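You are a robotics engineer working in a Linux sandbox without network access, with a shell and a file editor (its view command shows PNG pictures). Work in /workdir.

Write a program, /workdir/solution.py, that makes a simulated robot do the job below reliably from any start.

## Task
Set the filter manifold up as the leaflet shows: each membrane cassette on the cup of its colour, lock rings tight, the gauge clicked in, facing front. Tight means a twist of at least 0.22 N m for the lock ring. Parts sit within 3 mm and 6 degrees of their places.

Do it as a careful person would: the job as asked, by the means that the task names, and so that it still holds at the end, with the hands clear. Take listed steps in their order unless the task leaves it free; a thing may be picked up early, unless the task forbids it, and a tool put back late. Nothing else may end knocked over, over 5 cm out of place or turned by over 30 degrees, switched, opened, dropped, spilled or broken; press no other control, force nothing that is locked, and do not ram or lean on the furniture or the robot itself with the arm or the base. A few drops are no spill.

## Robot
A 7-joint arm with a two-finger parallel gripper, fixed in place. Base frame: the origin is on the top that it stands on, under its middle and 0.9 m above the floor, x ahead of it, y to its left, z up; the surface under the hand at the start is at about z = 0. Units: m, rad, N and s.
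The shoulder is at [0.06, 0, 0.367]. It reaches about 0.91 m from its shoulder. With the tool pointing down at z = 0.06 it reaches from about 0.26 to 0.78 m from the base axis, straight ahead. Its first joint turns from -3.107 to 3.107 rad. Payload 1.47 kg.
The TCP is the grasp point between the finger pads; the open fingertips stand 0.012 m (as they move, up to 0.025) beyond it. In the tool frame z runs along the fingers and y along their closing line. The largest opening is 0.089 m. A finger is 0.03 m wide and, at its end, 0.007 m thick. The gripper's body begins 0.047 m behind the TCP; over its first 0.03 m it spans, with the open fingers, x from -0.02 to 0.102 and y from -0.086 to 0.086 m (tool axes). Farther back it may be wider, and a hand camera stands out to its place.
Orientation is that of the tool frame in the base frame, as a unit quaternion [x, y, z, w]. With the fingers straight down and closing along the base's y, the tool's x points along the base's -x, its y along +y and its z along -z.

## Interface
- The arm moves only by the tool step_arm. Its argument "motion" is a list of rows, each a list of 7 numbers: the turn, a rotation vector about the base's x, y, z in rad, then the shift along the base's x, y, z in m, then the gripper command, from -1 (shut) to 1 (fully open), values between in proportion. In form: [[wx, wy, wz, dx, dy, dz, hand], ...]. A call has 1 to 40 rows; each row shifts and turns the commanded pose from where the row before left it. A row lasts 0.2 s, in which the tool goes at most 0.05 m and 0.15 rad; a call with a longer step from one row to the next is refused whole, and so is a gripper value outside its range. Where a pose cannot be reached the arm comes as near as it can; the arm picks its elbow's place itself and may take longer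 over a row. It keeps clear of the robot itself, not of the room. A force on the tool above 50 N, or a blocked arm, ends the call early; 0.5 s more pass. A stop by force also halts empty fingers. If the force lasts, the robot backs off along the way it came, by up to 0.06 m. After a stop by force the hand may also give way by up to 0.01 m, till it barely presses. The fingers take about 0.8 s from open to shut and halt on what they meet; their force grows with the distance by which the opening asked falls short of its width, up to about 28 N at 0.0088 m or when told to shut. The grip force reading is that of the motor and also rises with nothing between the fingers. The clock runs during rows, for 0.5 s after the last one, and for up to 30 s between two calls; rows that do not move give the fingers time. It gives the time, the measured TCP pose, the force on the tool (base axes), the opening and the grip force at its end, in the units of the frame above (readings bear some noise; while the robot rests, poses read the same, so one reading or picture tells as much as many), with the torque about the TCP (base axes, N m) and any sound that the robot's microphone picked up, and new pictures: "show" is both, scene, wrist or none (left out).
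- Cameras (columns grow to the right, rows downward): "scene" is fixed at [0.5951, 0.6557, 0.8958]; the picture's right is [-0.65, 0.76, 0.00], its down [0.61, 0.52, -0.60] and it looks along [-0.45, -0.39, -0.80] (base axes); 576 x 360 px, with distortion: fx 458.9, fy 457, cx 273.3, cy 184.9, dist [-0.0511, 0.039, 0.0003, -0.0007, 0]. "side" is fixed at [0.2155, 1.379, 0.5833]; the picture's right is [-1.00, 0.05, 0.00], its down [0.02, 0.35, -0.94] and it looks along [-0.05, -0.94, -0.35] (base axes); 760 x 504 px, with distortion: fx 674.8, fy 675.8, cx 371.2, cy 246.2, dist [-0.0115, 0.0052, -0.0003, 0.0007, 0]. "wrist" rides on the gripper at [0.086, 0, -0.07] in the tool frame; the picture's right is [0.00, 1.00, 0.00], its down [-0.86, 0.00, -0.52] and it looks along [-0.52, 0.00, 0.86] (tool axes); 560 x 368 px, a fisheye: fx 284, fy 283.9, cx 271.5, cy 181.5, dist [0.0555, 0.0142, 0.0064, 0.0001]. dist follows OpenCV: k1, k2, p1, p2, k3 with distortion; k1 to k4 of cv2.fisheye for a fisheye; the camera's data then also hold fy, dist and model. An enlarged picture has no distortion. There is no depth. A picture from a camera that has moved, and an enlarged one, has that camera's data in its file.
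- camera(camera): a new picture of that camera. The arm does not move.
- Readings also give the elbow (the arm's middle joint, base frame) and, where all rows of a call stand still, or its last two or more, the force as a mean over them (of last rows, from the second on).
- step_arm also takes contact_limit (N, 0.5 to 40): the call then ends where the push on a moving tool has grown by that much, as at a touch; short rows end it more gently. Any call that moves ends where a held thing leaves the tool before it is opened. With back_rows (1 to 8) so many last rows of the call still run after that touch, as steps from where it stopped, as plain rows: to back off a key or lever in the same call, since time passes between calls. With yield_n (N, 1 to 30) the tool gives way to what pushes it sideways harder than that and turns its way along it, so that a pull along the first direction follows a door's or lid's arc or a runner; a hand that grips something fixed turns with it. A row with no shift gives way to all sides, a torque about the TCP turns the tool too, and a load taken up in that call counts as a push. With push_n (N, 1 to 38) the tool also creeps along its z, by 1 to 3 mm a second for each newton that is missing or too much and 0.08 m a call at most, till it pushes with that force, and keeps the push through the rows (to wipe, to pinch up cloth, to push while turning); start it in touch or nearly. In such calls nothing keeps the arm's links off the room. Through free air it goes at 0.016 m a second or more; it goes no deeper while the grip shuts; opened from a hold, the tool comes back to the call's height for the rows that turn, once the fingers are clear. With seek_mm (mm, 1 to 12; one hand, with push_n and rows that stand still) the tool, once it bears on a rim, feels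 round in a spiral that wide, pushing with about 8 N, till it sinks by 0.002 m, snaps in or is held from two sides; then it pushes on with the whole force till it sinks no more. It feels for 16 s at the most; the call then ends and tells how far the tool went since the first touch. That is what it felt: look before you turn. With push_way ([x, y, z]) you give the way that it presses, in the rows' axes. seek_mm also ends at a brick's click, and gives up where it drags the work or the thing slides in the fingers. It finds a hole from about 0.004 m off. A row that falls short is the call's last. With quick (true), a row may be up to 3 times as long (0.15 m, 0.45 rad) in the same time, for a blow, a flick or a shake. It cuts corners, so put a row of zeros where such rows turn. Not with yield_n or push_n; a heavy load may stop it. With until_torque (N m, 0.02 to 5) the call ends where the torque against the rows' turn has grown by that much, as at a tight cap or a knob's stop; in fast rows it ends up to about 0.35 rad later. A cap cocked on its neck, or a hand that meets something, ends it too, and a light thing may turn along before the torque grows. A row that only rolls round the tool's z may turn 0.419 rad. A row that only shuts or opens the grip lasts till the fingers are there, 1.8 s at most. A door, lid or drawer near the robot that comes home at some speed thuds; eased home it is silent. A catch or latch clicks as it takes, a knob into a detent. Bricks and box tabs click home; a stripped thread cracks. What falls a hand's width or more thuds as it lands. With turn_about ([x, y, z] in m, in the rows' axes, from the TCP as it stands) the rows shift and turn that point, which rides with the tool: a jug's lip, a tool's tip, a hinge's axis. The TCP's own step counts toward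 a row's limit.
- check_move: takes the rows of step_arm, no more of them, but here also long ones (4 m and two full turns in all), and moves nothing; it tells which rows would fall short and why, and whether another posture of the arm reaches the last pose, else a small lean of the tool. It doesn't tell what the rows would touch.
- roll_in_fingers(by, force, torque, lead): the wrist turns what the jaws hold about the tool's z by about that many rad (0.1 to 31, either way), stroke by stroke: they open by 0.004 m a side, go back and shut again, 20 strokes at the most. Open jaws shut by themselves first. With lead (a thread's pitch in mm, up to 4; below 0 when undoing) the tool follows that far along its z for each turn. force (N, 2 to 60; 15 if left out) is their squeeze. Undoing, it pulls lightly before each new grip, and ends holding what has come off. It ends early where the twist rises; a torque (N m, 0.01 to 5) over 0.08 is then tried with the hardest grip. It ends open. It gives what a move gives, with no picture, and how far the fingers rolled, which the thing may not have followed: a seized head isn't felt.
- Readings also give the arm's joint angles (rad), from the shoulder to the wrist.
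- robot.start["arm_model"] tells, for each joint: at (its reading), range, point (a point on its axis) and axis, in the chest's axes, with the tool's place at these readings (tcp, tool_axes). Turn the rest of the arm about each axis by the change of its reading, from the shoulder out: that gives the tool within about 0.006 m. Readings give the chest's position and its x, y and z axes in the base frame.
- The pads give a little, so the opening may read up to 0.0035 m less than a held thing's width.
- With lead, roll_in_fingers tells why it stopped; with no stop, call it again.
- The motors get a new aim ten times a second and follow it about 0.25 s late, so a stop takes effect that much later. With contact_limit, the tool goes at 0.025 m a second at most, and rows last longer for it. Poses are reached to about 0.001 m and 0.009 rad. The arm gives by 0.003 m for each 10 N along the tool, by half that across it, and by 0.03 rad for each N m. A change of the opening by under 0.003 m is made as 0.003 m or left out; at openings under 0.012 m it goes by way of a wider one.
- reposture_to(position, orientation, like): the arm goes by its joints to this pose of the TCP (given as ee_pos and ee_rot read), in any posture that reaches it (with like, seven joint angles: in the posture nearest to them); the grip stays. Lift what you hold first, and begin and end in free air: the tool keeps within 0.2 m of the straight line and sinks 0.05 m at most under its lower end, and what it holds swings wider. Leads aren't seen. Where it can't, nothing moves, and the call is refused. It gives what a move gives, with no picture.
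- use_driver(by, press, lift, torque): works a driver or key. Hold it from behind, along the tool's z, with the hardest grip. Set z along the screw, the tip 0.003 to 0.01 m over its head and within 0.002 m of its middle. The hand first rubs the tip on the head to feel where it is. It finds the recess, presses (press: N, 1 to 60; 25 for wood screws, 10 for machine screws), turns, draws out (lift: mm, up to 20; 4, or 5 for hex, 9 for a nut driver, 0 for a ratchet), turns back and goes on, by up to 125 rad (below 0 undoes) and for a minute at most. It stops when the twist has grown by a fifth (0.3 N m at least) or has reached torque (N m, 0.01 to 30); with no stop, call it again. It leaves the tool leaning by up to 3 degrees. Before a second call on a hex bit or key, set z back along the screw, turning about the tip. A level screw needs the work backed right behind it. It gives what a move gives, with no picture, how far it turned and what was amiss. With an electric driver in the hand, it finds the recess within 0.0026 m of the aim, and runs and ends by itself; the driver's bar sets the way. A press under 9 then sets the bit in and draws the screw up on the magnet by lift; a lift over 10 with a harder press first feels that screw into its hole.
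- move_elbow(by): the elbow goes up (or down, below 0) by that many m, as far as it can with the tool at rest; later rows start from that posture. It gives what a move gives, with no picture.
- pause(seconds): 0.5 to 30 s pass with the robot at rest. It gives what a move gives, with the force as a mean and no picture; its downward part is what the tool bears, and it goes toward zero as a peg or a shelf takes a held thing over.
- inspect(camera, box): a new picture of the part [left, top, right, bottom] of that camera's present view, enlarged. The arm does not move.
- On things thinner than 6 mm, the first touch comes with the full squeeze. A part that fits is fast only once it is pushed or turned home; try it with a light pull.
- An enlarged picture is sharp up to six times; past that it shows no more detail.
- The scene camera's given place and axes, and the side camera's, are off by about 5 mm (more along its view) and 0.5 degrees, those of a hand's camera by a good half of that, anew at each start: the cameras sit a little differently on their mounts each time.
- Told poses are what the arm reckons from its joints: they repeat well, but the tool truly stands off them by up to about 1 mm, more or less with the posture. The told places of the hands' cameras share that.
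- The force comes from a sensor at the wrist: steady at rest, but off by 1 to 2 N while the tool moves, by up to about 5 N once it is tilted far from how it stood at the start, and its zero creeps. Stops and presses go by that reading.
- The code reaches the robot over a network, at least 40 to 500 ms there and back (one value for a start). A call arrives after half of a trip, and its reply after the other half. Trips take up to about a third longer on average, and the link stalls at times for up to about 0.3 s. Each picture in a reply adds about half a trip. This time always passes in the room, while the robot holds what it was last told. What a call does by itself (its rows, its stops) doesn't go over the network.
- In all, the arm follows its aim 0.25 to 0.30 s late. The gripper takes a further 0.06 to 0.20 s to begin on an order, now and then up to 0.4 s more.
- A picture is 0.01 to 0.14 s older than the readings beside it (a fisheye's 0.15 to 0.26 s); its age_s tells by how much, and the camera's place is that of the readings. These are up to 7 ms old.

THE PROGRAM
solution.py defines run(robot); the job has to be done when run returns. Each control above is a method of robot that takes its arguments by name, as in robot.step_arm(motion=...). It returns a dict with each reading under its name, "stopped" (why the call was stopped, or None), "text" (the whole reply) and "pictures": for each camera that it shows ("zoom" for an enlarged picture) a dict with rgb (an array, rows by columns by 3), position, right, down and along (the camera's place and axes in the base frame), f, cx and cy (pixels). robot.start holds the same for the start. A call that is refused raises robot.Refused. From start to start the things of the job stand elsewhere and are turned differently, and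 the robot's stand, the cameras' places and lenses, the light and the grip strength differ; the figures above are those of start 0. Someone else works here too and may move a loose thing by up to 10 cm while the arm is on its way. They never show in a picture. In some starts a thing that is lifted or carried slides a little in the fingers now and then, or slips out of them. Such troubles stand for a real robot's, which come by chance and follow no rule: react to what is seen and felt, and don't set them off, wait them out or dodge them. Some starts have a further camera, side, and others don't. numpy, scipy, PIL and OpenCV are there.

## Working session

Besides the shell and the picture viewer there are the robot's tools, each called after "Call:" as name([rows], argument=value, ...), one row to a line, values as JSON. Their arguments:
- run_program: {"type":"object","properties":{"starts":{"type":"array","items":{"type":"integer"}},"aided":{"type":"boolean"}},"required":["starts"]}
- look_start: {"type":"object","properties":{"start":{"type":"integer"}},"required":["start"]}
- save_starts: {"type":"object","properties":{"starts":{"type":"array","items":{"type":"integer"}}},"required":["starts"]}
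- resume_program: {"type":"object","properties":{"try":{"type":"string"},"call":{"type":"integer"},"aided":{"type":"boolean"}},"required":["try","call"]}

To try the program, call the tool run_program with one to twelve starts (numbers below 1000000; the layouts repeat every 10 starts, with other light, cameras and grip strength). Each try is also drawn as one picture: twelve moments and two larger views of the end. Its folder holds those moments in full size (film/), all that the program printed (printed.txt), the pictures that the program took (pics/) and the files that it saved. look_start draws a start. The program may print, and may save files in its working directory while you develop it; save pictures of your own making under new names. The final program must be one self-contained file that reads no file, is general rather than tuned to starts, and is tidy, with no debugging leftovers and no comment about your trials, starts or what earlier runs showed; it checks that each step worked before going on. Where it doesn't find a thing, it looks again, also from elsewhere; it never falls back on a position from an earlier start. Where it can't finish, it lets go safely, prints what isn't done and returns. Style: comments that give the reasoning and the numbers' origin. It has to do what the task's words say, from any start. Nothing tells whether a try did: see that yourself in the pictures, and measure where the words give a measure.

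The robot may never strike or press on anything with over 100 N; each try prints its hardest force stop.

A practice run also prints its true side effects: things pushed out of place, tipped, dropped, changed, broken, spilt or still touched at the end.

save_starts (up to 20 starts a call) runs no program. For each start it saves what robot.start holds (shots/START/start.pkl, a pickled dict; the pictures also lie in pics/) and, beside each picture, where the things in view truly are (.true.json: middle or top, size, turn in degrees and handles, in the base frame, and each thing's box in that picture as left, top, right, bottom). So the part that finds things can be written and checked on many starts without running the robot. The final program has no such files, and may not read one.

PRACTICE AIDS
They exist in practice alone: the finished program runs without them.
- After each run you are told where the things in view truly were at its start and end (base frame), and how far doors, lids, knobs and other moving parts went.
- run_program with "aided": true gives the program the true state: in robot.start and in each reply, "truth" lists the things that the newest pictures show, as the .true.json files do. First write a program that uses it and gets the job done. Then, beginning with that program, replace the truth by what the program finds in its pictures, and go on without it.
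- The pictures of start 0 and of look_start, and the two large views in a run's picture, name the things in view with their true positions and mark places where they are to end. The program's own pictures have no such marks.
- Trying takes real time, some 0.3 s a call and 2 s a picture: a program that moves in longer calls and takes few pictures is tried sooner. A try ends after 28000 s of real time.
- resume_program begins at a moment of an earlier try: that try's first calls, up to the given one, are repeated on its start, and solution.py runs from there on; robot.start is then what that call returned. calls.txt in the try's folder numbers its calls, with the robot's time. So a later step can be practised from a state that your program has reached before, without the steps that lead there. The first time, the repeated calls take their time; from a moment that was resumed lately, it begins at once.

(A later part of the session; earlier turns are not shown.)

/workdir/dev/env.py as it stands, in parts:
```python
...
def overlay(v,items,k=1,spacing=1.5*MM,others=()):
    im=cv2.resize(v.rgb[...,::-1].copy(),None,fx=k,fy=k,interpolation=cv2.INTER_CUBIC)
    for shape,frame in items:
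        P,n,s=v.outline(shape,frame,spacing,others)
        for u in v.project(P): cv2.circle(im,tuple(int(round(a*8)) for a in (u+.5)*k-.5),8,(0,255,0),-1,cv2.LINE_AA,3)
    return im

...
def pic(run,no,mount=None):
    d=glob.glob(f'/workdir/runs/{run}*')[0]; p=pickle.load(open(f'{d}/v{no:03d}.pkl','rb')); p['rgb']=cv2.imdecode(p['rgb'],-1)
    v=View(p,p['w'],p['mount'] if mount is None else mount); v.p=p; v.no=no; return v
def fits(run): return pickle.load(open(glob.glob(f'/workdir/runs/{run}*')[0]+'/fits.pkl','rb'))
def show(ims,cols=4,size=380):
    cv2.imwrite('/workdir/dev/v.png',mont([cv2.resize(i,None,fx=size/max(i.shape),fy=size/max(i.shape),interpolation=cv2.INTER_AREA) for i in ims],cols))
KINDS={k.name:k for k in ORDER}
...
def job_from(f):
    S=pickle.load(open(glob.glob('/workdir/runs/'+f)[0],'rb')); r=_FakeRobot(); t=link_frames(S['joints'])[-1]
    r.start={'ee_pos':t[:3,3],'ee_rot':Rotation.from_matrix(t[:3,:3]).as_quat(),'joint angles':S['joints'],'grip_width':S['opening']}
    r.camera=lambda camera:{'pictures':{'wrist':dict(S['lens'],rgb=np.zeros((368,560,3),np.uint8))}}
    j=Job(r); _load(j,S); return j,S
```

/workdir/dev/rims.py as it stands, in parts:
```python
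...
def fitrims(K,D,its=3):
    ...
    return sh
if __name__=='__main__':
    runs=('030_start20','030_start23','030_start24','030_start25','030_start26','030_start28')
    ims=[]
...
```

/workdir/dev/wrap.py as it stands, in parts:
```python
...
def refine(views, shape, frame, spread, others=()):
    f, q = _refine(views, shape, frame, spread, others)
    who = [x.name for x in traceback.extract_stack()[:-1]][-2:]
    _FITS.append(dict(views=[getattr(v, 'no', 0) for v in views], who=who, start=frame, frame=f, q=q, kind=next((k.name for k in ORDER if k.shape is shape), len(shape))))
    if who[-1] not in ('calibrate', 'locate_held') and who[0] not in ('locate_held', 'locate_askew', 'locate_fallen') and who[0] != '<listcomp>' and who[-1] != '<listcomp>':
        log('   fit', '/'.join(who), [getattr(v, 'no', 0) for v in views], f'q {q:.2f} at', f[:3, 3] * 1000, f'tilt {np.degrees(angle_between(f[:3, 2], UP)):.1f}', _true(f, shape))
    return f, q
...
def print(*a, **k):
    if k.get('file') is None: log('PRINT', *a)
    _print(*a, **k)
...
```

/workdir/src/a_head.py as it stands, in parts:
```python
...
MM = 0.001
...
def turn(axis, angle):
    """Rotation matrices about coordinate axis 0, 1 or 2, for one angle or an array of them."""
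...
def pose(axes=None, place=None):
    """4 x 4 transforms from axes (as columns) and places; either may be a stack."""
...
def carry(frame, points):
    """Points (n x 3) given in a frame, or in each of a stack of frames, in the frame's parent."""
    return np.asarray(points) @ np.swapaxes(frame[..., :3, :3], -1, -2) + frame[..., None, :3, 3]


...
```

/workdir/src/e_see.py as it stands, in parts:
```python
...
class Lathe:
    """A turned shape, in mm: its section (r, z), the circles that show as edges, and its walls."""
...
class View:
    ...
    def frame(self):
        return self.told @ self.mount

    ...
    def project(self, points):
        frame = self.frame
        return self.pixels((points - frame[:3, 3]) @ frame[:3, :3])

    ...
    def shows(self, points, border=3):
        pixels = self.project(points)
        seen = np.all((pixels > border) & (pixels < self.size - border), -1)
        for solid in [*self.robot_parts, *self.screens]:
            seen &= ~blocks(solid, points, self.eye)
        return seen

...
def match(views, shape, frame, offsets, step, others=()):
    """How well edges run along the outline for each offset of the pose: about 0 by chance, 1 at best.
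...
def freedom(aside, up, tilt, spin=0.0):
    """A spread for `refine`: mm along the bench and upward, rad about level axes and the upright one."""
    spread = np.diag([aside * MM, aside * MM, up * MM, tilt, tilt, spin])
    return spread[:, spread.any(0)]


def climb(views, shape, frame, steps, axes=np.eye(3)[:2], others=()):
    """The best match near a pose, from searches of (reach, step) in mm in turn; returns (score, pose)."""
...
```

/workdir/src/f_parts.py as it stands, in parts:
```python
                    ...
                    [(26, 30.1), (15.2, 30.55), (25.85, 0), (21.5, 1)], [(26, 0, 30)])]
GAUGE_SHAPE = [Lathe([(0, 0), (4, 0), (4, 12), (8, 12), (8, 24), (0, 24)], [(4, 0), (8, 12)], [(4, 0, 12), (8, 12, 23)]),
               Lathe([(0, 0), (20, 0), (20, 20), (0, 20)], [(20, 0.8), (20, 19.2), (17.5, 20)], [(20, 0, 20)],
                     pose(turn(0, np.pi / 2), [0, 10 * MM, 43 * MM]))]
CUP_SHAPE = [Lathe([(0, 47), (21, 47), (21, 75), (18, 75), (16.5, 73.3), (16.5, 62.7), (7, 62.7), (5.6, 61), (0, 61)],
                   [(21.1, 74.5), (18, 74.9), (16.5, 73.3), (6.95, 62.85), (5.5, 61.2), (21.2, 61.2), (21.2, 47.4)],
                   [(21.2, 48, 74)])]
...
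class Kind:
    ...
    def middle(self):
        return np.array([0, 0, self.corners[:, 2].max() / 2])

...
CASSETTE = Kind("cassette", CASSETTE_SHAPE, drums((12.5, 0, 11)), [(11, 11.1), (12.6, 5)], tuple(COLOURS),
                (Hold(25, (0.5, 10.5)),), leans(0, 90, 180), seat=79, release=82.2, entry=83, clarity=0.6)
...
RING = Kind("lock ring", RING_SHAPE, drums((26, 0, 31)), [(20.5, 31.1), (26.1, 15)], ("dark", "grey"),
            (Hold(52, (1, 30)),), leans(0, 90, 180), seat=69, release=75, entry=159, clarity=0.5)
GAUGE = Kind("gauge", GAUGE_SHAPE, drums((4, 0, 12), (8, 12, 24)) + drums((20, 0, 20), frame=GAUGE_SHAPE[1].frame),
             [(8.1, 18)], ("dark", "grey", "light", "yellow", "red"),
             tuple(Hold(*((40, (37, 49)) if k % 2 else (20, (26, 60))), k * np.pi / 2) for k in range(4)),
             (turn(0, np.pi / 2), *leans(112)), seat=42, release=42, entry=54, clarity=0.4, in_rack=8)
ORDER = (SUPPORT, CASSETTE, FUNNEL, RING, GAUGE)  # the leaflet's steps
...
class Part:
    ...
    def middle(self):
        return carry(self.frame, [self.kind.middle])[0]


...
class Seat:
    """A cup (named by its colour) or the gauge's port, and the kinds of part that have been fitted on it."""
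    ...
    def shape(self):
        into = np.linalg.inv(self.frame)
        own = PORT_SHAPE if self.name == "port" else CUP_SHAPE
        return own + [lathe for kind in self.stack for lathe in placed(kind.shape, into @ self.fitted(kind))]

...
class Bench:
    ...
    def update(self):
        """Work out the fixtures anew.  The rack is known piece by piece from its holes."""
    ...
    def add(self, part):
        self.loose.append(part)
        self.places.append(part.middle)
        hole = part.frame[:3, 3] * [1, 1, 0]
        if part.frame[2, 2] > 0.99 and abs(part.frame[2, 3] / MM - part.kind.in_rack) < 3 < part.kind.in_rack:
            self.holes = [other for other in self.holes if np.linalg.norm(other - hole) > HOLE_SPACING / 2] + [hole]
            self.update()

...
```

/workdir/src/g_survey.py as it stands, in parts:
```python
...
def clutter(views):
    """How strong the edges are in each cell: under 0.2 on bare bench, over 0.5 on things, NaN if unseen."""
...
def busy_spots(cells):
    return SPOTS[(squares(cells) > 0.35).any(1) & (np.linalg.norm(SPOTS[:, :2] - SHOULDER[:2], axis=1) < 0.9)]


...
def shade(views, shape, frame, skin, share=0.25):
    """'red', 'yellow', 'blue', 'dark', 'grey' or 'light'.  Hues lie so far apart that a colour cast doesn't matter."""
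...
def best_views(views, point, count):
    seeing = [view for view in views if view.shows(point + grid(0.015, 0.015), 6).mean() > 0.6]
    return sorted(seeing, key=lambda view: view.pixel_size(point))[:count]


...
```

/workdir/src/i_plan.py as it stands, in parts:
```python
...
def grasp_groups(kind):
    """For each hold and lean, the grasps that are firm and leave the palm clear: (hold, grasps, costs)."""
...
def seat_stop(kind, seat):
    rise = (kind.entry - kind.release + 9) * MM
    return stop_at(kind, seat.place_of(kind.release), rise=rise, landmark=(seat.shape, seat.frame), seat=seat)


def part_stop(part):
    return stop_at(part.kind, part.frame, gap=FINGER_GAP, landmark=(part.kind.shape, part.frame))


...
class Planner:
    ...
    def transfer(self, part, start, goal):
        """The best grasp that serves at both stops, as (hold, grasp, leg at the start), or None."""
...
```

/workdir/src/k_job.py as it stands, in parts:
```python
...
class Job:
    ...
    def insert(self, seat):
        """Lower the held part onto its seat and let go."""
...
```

View /workdir/dev/v.png

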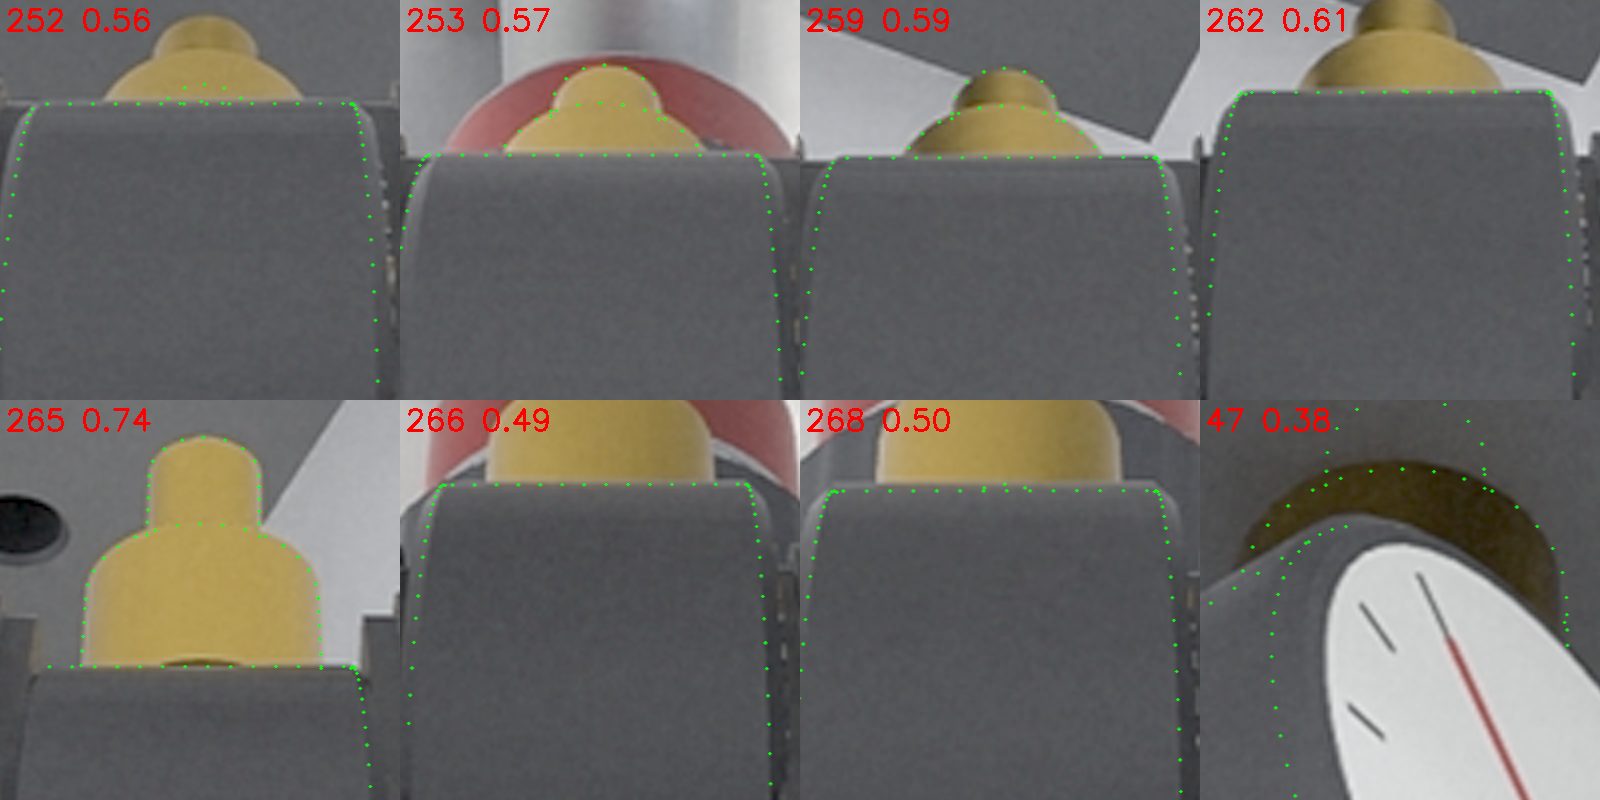

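```bash
cd /workdir; cat > /tmp/c.py <<'E'
exec(open('/workdir/dev/rims.py').read().split("if __name__")[0])
runs=('030_start20','030_start23','030_start24','030_start25','030_start26','030_start28','034_start30','034_start36')
D=[]
for run in runs:
    seen=set()
    for f in fits(run):
        if f['kind']!='gauge' or f['views'][-1] in seen or f['q']<.3: continue
        v=pic(run,f['views'][-1]); T=[t for t in v.p['truth'] if t['name'].endswith('gauge')]
        if not T or np.linalg.norm(carry(f['frame'],[GAUGE.middle])[0]-T[0]['centre'])>.008 or T[0]['centre'][2]>.08: continue
        seen.add(v.no); t=T[0]
        true=pose(turn(2,np.radians(t['yaw'])),[*t['centre'][:2],.008 if t['centre'][2]<.05 else .042]); D.append((v,true,run))
print(len(D))
GAUGE.shape=[Lathe([(0, 0), (4, 0), (4, 12), (7.7, 12), (7.7, 24), (0, 24)], [(7.7, 12)], [(7.7, 12, 23)]),
  Lathe([(0, 0), (19.3, 0), (20, .7), (20, 19.3), (19.3, 20), (0, 20)], [(19.7, .3), (19.7, 19.7), (17.2, 20.3)], [(20, 1, 19)], pose(turn(0, np.pi / 2), [0, 10 * MM, 43 * MM]))]
sh=fitrims(GAUGE,D,4); ims=[]
for v,true,run in D:
    _,g=climb([v],sh,true,[(2.5,.5)],v.frame[:3,:2].T); g,q=refine([v],sh,g,freedom(2,2,0,.03)); im=overlay(v,[(sh,g)],1,2.5*MM); cv2.putText(im,f'{q:.2f}',(5,40),0,1.5,(0,0,255),3); ims.append(im)
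show(ims[:18],6,300)
E
python /tmp/c.py
```

```text
23
gauge 23 q 0.57 [[8.0, 12.23], [19.41, 0.12], [19.71, 19.52], [17.7, 20.2]] res [0.05, 0.15, 0.18, 0.12] share [0.96 0.82 0.84 0.86]
gauge 23 q 0.78 [[8.02, 12.21], [19.04, -0.04], [20.01, 19.05], [17.97, 20.25]] res [0.04, 0.05, 0.06, 0.06] share [0.92 0.87 0.83 0.92]
```

View /workdir/dev/v.png

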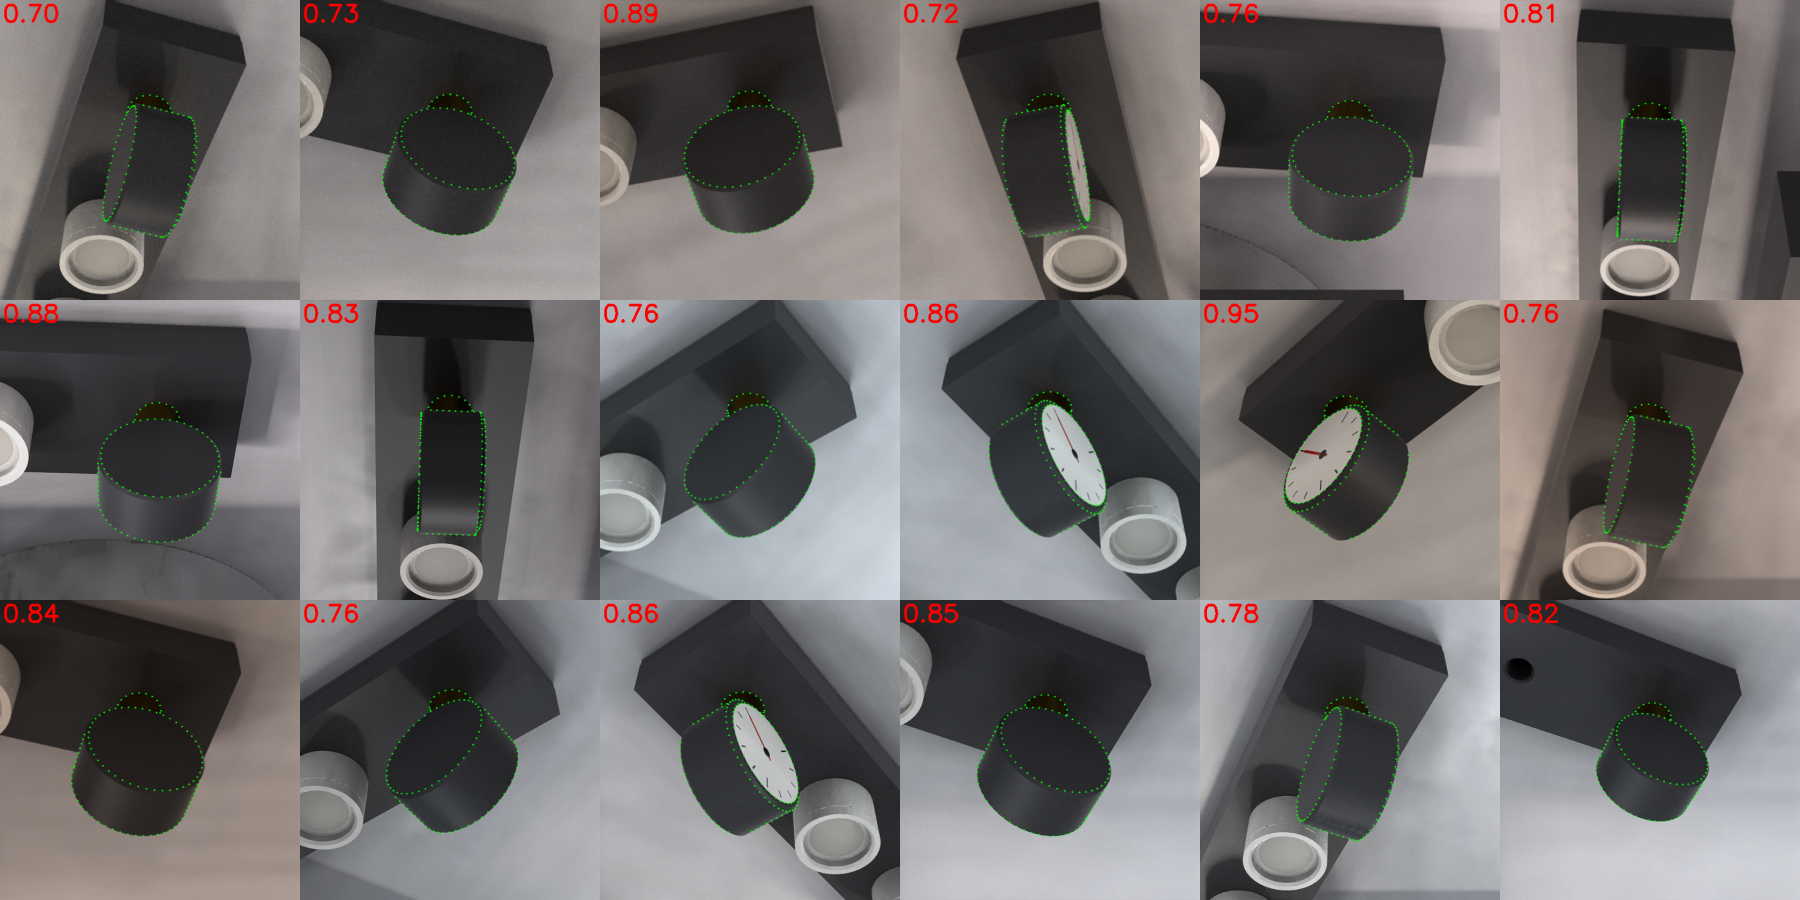

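```bash
cd /workdir; python - <<'E'
import sys; sys.path.insert(0,'/workdir/dev'); from sub import sub
s=open('/workdir/src/f_parts.py').read(); a=s.index('GAUGE_SHAPE = ['); b=s.index('CUP_SHAPE = [')
s=s[:a]+'''GAUGE_SHAPE = [Lathe([(0, 0), (4, 0), (4, 12), (8, 12), (8, 24), (0, 24)],
                     [(4, 0), (8, 12.2)], [(4, 0, 12), (7.9, 12, 23)]),
               Lathe([(0, 0), (19, 0), (20, 1), (20, 19), (19, 20), (0, 20)], [(19.05, 0), (20, 19.05), (18, 20.25)],
                     [(20, 1, 19)], pose(turn(0, np.pi / 2), [0, 10 * MM, 43 * MM]))]
'''+s[b:]
s=s.replace('entry=54, clarity=0.4,','entry=54, clarity=0.48,')
open('/workdir/src/f_parts.py','w').write(s)
E
cat > /tmp/c.py <<'E'
exec(open('/workdir/dev/env.py').read())
np.set_printoptions(precision=1,suppress=True)
for run in ('034_start36','034_start30'):
    F=fits(run)
    for i,f in enumerate(F):
        if f['who'][0]=='measure_seat' and f['kind'] in (2,3,4,5):
            v=pic(run,f['views'][0]); seat=Seat('x',f['start'],list(ORDER[:f['kind']-1])); top=seat.stack[-1]
            held=[(KINDS[F[i-1]['kind']].shape,F[i-1]['frame'])] if f['kind']<5 else []
            T=[t for t in v.p['truth'] if t['name'].endswith(top.name) and abs(t['centre'][2]-top.seat*MM-top.middle[2])<.008]
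            if not T: continue
            t=min(T,key=lambda t:np.linalg.norm((f['frame'][:3,3]-t['centre'])[:2])); c=np.array(t['centre'])[:2]
            out=f"{v.no} {top.name[:4]} all {f['q']:.2f} {(f['frame'][:2,3]-c)*1000}"
            n=len(top.shape)
            for name,sh,rest in (('top',seat.shape[-n:],seat.shape[:-n]),('cup',seat.shape[:1],seat.shape[1:])):
                o=held+[(rest,seat.frame)]
                _,g=climb([v],sh,seat.frame,[(4,1),(1,.5)],others=o); g,q=refine([v],sh,g,freedom(1.5,.4,0),o); out+=f" | {name} {q:.2f} {(g[:2,3]-c)*1000}"
            print(out)
E
python /tmp/c.py
```

```text
126 supp all 0.60 [-0.1 -0.1] | top 0.71 [-0.6 -0.2] | cup 0.77 [-0.1 -0.1]
128 supp all 0.67 [-0.1 -0.1] | top 0.75 [-0.6 -0.2] | cup 0.79 [-0.1 -0.2]
133 supp all 0.59 [ 0.5 -0.4] | top 0.77 [ 0.5 -0.3] | cup 0.71 [ 0.4 -0.7]
138 supp all 0.65 [-1.2 -0.6] | top 0.78 [-1.1 -1.2] | cup 0.75 [-1.2 -0.6]
143 cass all 0.62 [-0.  -0.1] | top 0.89 [-0.6 -0.3] | cup 0.77 [ 0.  -0.1]
148 cass all 0.52 [-1.   0.1] | top 0.96 [-0.6  0.2] | cup 0.74 [-1.4  0.3]
153 cass all 0.71 [-1.1 -0.5] | top 0.97 [-1.  -0.3] | cup 0.74 [-1.1 -0.5]
158 funn all 0.39 [-0.9 -0.3] | top 0.44 [-0.7 -0.1] | cup 0.48 [-1.2 -0.4]
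160 lock all 0.34 [ 1.5 -0.5] | top 0.60 [ 0.6 -0.9] | cup 0.66 [ 0.4 -1. ]
161 lock all 0.25 [ 1. -1.] | top 0.61 [-0.1 -1. ] | cup 0.51 [-0.5 -1. ]
162 lock all 0.30 [ 0.8 -0.4] | top 0.63 [ 0.3 -0.7] | cup 0.72 [ 0.2 -0.7]
163 lock all 0.32 [ 0.2 -0.7] | top 0.62 [ 0.1 -0.7] | cup 0.65 [ 0.1 -0.6]
164 lock all 0.33 [-0.  -0.3] | top 0.56 [-0.2 -0.3] | cup 0.75 [-0.1 -0.2]
165 lock all 0.44 [ 0.2 -0.5] | top 0.55 [ 0.  -0.5] | cup 0.96 [ 0.3 -0.5]
170 funn all 0.31 [-0.1  0.1] | top 0.43 [ 0.1 -0. ] | cup 0.48 [0.3 1.4]
179 funn all 0.32 [-0.7 -0.5] | top 0.31 [-1.  -0.6] | cup 0.56 [-1.1  1. ]
197 funn all 0.30 [-0.5 -0.7] | top 0.44 [-0.4 -0.7] | cup 0.54 [-0.5  0.8]
213 funn all 0.37 [0.2 0.2] | top 0.50 [0.2 0.2] | cup 0.61 [0.3 1.7]
215 lock all 0.41 [-0.1 -0. ] | top 0.56 [ 0.2 -0.1] | cup 0.88 [0.3 0.2]
231 funn all 0.29 [ 0.7 -0. ] | top 0.52 [ 1.  -0.1] | cup 0.58 [ 0.1 -0.7]
239 funn all 0.32 [ 0.9 -0.7] | top 0.38 [ 0.5 -0.5] | cup 0.60 [-0.  -1.3]
247 funn all 0.36 [ 0.7 -0.4] | top 0.50 [ 0.7 -0.4] | cup 0.60 [-0.2 -1. ]
249 lock all 0.36 [-0.6 -0.1] | top 0.68 [-0.6 -0.1] | cup 0.57 [-0.2  0. ]
79 supp all 0.61 [0.2 1.8] | top 0.80 [0.4 1.5] | cup 0.75 [0.2 1.8]
91 supp all 0.74 [-0.7  1.5] | top 0.79 [-0.3  1.5] | cup 0.79 [-0.6  1.6]
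96 supp all 0.74 [-1.4 -1.7] | top 0.79 [-1.4 -2. ] | cup 0.78 [-1.4 -1.6]
101 cass all 0.66 [-0.7  0.5] | top 0.90 [-0.6  0.6] | cup 0.75 [-0.7  0.6]
106 cass all 0.49 [-0.   0.6] | top 0.94 [0.2 0.5] | cup 0.80 [-0.4  1. ]
111 cass all 0.56 [0.8 0.6] | top 0.90 [0.3 0.3] | cup 0.79 [0.9 0.6]
116 funn all 0.32 [ 1.7 -1. ] | top 0.22 [ 0.2 -3.7] | cup 0.50 [ 1.3 -1.1]
125 funn all 0.36 [ 1.  -1.1] | top 0.31 [ 1.7 -0.4] | cup 0.55 [ 0.9 -1.1]
127 lock all 0.36 [-1.7  0.4] | top 0.65 [-1.6  0.4] | cup 0.78 [-1.7  0.6]
132 funn all 0.34 [-0.6  0.7] | top 0.43 [-0.5  0.7] | cup 0.44 [-1.2  1.4]
141 funn all 0.29 [-1.5 -0. ] | top 0.38 [-1.   0.3] | cup 0.51 [-1.8  0.9]
152 cass all 0.60 [-1.1  0.6] | top 0.92 [-0.7  0.7] | cup 0.81 [-1.1  0.6]
165 funn all 0.38 [-0.2  1. ] | top 0.43 [-0.4  0.8] | cup 0.45 [-0.3  1.2]
167 lock all 0.31 [2.1 1.8] | top 0.66 [2.1 1.8] | cup 0.79 [2.6 1.8]
168 lock all 0.25 [2.8 1.8] | top 0.48 [3.1 1.9] | cup 0.85 [3.6 1.9]
169 lock all 0.27 [3.  1.6] | top 0.44 [3.1 1.6] | cup 0.78 [3.8 1.6]
170 lock all 0.33 [3.2 1.1] | top 0.48 [3.5 1.2] | cup 0.75 [3.9 1.1]
171 lock all 0.35 [3.6 0.8] | top 0.54 [3.7 0.8] | cup 0.71 [4.  0.7]
172 lock all 0.42 [3.8 0.4] | top 0.60 [3.8 0.4] | cup 0.77 [4.1 0.3]
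```

```bash
cd /workdir; cat > /tmp/d.py <<'E'
exec(open('/workdir/dev/env.py').read())
np.set_printoptions(precision=2,suppress=True)
j,S=job_from('034_start30/s0216.pkl')
V=[pic('034_start30',n,S['mount']) for n in range(1,15)]
j.bench.loose=[]; j.bench.holes=[]; j.bench.update()
for v in V: v.screens=j.bench.screens
p=np.array([.114,.268,0]); sp=busy_spots(clutter(V)); print(sp[np.linalg.norm(sp-p,axis=1)<.05])
near=best_views(V,p+[0,0,.005],3); print([v.no for v in near])
s,f=climb(near,CASSETTE.shape,pose(place=[.1225,.2725,0]),[(28,4)]); print(s,f[:3,3]*1000,shade(V,CASSETTE.shape,f,CASSETTE.skin,.08))
s,f=climb(V,CASSETTE.shape,f,[(6,2)]); print(s,f[:3,3]*1000,shade(V,CASSETTE.shape,f,CASSETTE.skin,.08))
ims=[]
for v in V:
    if v.shows(p[None])[0]:
        u=v.project(p).astype(int); im=overlay(v,[(CASSETTE.shape,f)],4); ims.append(im[max(u[1]*4-150,0):u[1]*4+150,max(u[0]*4-150,0):u[0]*4+150]); print(v.no,match([v],CASSETTE.shape,f,np.zeros((1,3)),.002))
show(ims,6,250)
import cProfile,pstats
j,S=job_from('034_start36/s0647.pkl'); part=[p for p in j.bench.loose if p.kind is RING][0]; grasp_groups(RING)
cProfile.run('j.planner.transfer(part,part_stop(part),seat_stop(RING,j.bench.seats[1]))','/tmp/p'); pstats.Stats('/tmp/p').sort_stats('cumtime').print_stats(12)
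E
python /tmp/d.py | grep -v "^$" | cut -c1-140
```

```text
[[0.07 0.27 0.  ]
 [0.12 0.22 0.  ]
 [0.12 0.27 0.  ]]
[6, 7, 5]
0.782589313719214 [114.5 268.5   0. ] light
0.6862098951163278 [114.5 266.5   0. ] blue
4 [0.77]
5 [0.8]
6 [0.75]
7 [0.86]
8 [0.64]
Fri Dec 25 14:42:42 2026    /tmp/p
         814049 function calls in 15.161 seconds
   Ordered by: cumulative time
   List reduced from 265 to 12 due to restriction <12>
   ncalls  tottime  percall  cumtime  percall filename:lineno(function)
        1    0.000    0.000   15.162   15.162 {built-in method builtins.exec}
        1    0.000    0.000   15.162   15.162 <string>:1(<module>)
        1    0.003    0.003   15.161   15.161 <string>:1476(transfer)
       10    0.014    0.001   12.122    1.212 <string>:1436(hand_costs)
       40    0.007    0.000   12.065    0.302 <string>:251(hand_gap)
       99    0.816    0.008   11.976    0.121 <string>:239(gap)
     4384    3.847    0.001    5.781    0.001 <string>:185(distance)
      127    4.407    0.035    4.646    0.037 <string>:954(distance)
       14    0.008    0.001    3.036    0.217 <string>:1453(best_leg)
    15971    2.096    0.000    2.096    0.000 {method 'reduce' of 'numpy.ufunc' objects}
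       59    0.010    0.000    1.599    0.027 <string>:293(posture_path)
       59    0.030    0.001    0.979    0.017 <string>:629(outline)
```

View /workdir/dev/v.png

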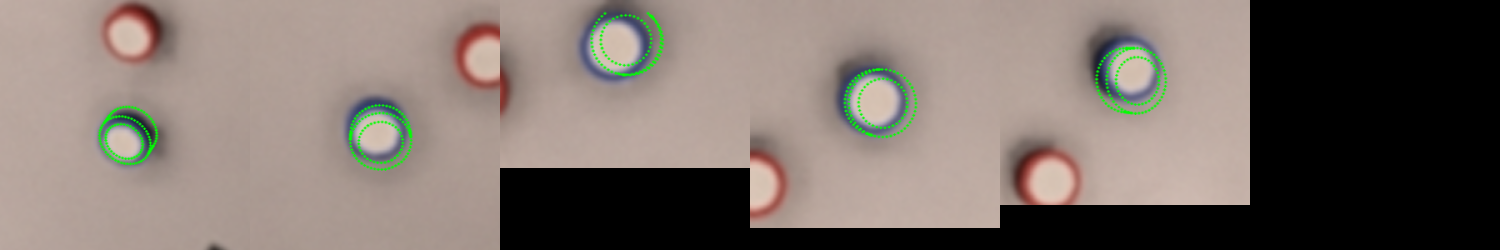

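```bash
cd /workdir; wc -l src/*; cat src/a_head.py src/b_kin.py
```

```text
    85 src/a_head.py
    75 src/b_kin.py
   206 src/c_body.py
   110 src/d_arm.py
   280 src/e_see.py
   268 src/f_parts.py
   146 src/g_survey.py
   174 src/h_eye.py
   199 src/i_plan.py
   230 src/j_scout.py
   357 src/k_job.py
  2130 total
"""Set up the three-cup filter manifold in the leaflet's order.

The wrist camera surveys the bench; then supports, cassettes, funnels, lock rings and the gauge are
fitted one by one.  Each part is measured just before it is gripped, again in the fingers, and once
more on its seat.  Lengths are in metres and angles in radians unless a name or comment says mm.
"""
import copy
import heapq
from dataclasses import dataclass, field
from functools import cache, cached_property
from itertools import combinations, permutations

import cv2
import numpy as np
from scipy.optimize import least_squares
from scipy.spatial.transform import Rotation

MM = 0.001
UP = np.array([0.0, 0.0, 1.0])


class Failed(Exception):
    """A step did not work; the text says which and why."""


class Slipped(Failed):
    """The part in the fingers got away."""


def unit(v):
    return v / np.maximum(np.linalg.norm(v, axis=-1, keepdims=True), 1e-12)


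def wrap(angle):
    return (angle + np.pi) % (2 * np.pi) - np.pi


def turn(axis, angle):
    """Rotation matrices about coordinate axis 0, 1 or 2, for one angle or an array of them."""
    angle = np.asarray(angle, float)
    i, j = (axis + 1) % 3, (axis + 2) % 3
    m = np.zeros(angle.shape + (3, 3))
    m[..., axis, axis] = 1
    m[..., i, i] = m[..., j, j] = np.cos(angle)
    m[..., j, i] = np.sin(angle)
    m[..., i, j] = -np.sin(angle)
    return m


def rotation(vector):
    return Rotation.from_rotvec(vector).as_matrix()


def rotation_vector(matrix):
    return Rotation.from_matrix(matrix).as_rotvec()


def pose(axes=None, place=None):
    """4 x 4 transforms from axes (as columns) and places; either may be a stack."""
    axes = np.eye(3) if axes is None else np.asarray(axes, float)
    place = np.zeros(3) if place is None else np.asarray(place, float)
    m = np.zeros(np.broadcast_shapes(axes.shape[:-2], place.shape[:-1]) + (4, 4))
    m[..., :3, :3], m[..., :3, 3], m[..., 3, 3] = axes, place, 1
    return m


def shifted(frame, by):
    moved = frame.copy()
    moved[..., :3, 3] += by
    return moved


def carry(frame, points):
    """Points (n x 3) given in a frame, or in each of a stack of frames, in the frame's parent."""
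    return np.asarray(points) @ np.swapaxes(frame[..., :3, :3], -1, -2) + frame[..., None, :3, 3]


def angle_between(a, b):
    return np.arccos(np.clip(np.sum(unit(a) * unit(b), axis=-1), -1, 1))


def in_line(places):
    """A level frame in the middle of some places, with x from the first to the last."""
    span = places[-1] - places[0]
    return pose(turn(2, np.arctan2(span[1], span[0])), np.mean(places, 0))


# ---------------------------------------------------------------------------------------------
# Kinematics.  The lengths and ranges are those of robot.start["arm_model"].  The joints turn
# about z and y in turn; each entry of LINKS leads from one joint to the next.
# ---------------------------------------------------------------------------------------------
LINKS = np.array([[0.06, 0, 0.367], [0, 0, 0], [0, 0, 0.293], [0.0525, 0, 0],
                  [-0.0775, 0, 0.3425], [0, 0, 0], [-0.076, 0, 0.097]])
SHOULDER = LINKS[0]
FLANGE_TO_TCP = pose(turn(2, np.pi), [0, 0, 0.1498])
JOINT_LOW = np.array([-3.05, -2.02, -3.05, -0.05, -3.05, -1.65, -3.05])
JOINT_HIGH = np.array([3.05, 2.05, 3.05, 3.15, 3.05, 3.1, 3.05])


def link_frames(joints):
    """The frames of the seven links and, last, of the tool, for joint angles (... x 7)."""
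    frames, frame = [], np.eye(4)
    for i in range(7):
        frame = frame @ pose(turn(2 - i % 2, joints[..., i]), LINKS[i])
        frames.append(frame)
    return frames + [frame @ FLANGE_TO_TCP]


def solve_joints(tool, last_joint):
    """Closed-form inverse kinematics with the last joint as the free parameter.

    The last joint fixes the wrist's centre, its distance from the shoulder fixes the elbow's bend,
    and the forearm has to be square to the sixth axis.  That leaves two swivels of the elbow times
    two ways of the shoulder: the result is ... x 4 x 7, with NaN where there is no solution.
    """
    link6 = tool[..., :3, :3] @ turn(2, -np.pi - np.asarray(last_joint))
    reach = tool[..., :3, 3] - link6 @ (LINKS[6] + FLANGE_TO_TCP[:3, 3]) - SHOULDER
    upper, fore = LINKS[2] + LINKS[3], LINKS[4]
    lengths = np.linalg.norm([upper, fore], axis=1)
    found = []
    with np.errstate(invalid="ignore", divide="ignore"):
        bend = np.arccos((np.sum(reach ** 2, -1) - np.sum(lengths ** 2)) / (2 * lengths.prod()))
        q4 = bend + np.arctan2(upper[0], upper[2]) - np.arctan2(fore[0], fore[2])
        chord = upper + turn(1, q4) @ fore
        lead = (q4 - np.arctan2(chord[..., 0], chord[..., 2]))[..., None]
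        line, sixth = unit(reach), link6[..., 1]
        along = np.sum(line * sixth, -1, keepdims=True)
        across = unit(sixth - along * line)
        share = -along / np.tan(lead) / np.sqrt(1 - along ** 2)
        for swivel in (1, -1):
            side = share * across + swivel * np.sqrt(1 - share ** 2) * np.cross(line, across)
            forearm, hinge = line * np.cos(lead) + side * np.sin(lead), np.cross(line, side)
            link4 = np.stack([np.cross(hinge, forearm), hinge, forearm], -1)
            s, w = link4 @ turn(1, -q4), np.swapaxes(link4, -1, -2) @ link6
            q5, q6 = np.arctan2(-w[..., 0, 1], w[..., 1, 1]), np.arctan2(-w[..., 2, 0], w[..., 2, 2])
            for way in (1, -1):
                q1 = np.arctan2(way * s[..., 1, 2], way * s[..., 0, 2])
                q2 = way * np.arccos(np.clip(s[..., 2, 2], -1, 1))
                q3 = np.arctan2(way * s[..., 2, 1], -way * s[..., 2, 0])
                found.append(np.stack(np.broadcast_arrays(q1, q2, q3, q4, q5, q6, wrap(last_joint)), -1))
    return np.stack(found, -2)


def joint_room(joints):
    """How far the nearest joint is from the end of its range (negative beyond it)."""
    return np.nan_to_num(np.minimum(joints - JOINT_LOW, JOINT_HIGH - joints).min(-1), nan=-1.0)


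def follow(joints, tool):
    """Postures that reach `tool` from nearby ones with the least joint motion; NaN where none does."""
    for _ in range(7):
        frames = np.stack(link_frames(joints), -3)
        hand = frames[..., 7, :3, :]
        axes = np.stack([frames[..., i, :3, 2 - i % 2] for i in range(7)], -2)
        rates = np.concatenate([np.cross(axes, hand[..., None, :, 3] - frames[..., :7, :3, 3]), 0.3 * axes], -1)
        twist = np.cross(hand[..., :3], tool[..., :3, :3], axis=-2).sum(-1) / 2
        miss = np.concatenate([tool[..., :3, 3] - hand[..., 3], 0.3 * twist], -1)
        step = rates @ np.linalg.solve(np.swapaxes(rates, -1, -2) @ rates + 2e-5 * np.eye(6), miss[..., None])
        joints = joints + np.clip(step[..., 0], -0.3, 0.3)
    return np.where(np.linalg.norm(miss, axis=-1, keepdims=True) < 0.3 * MM, joints, np.nan)
```

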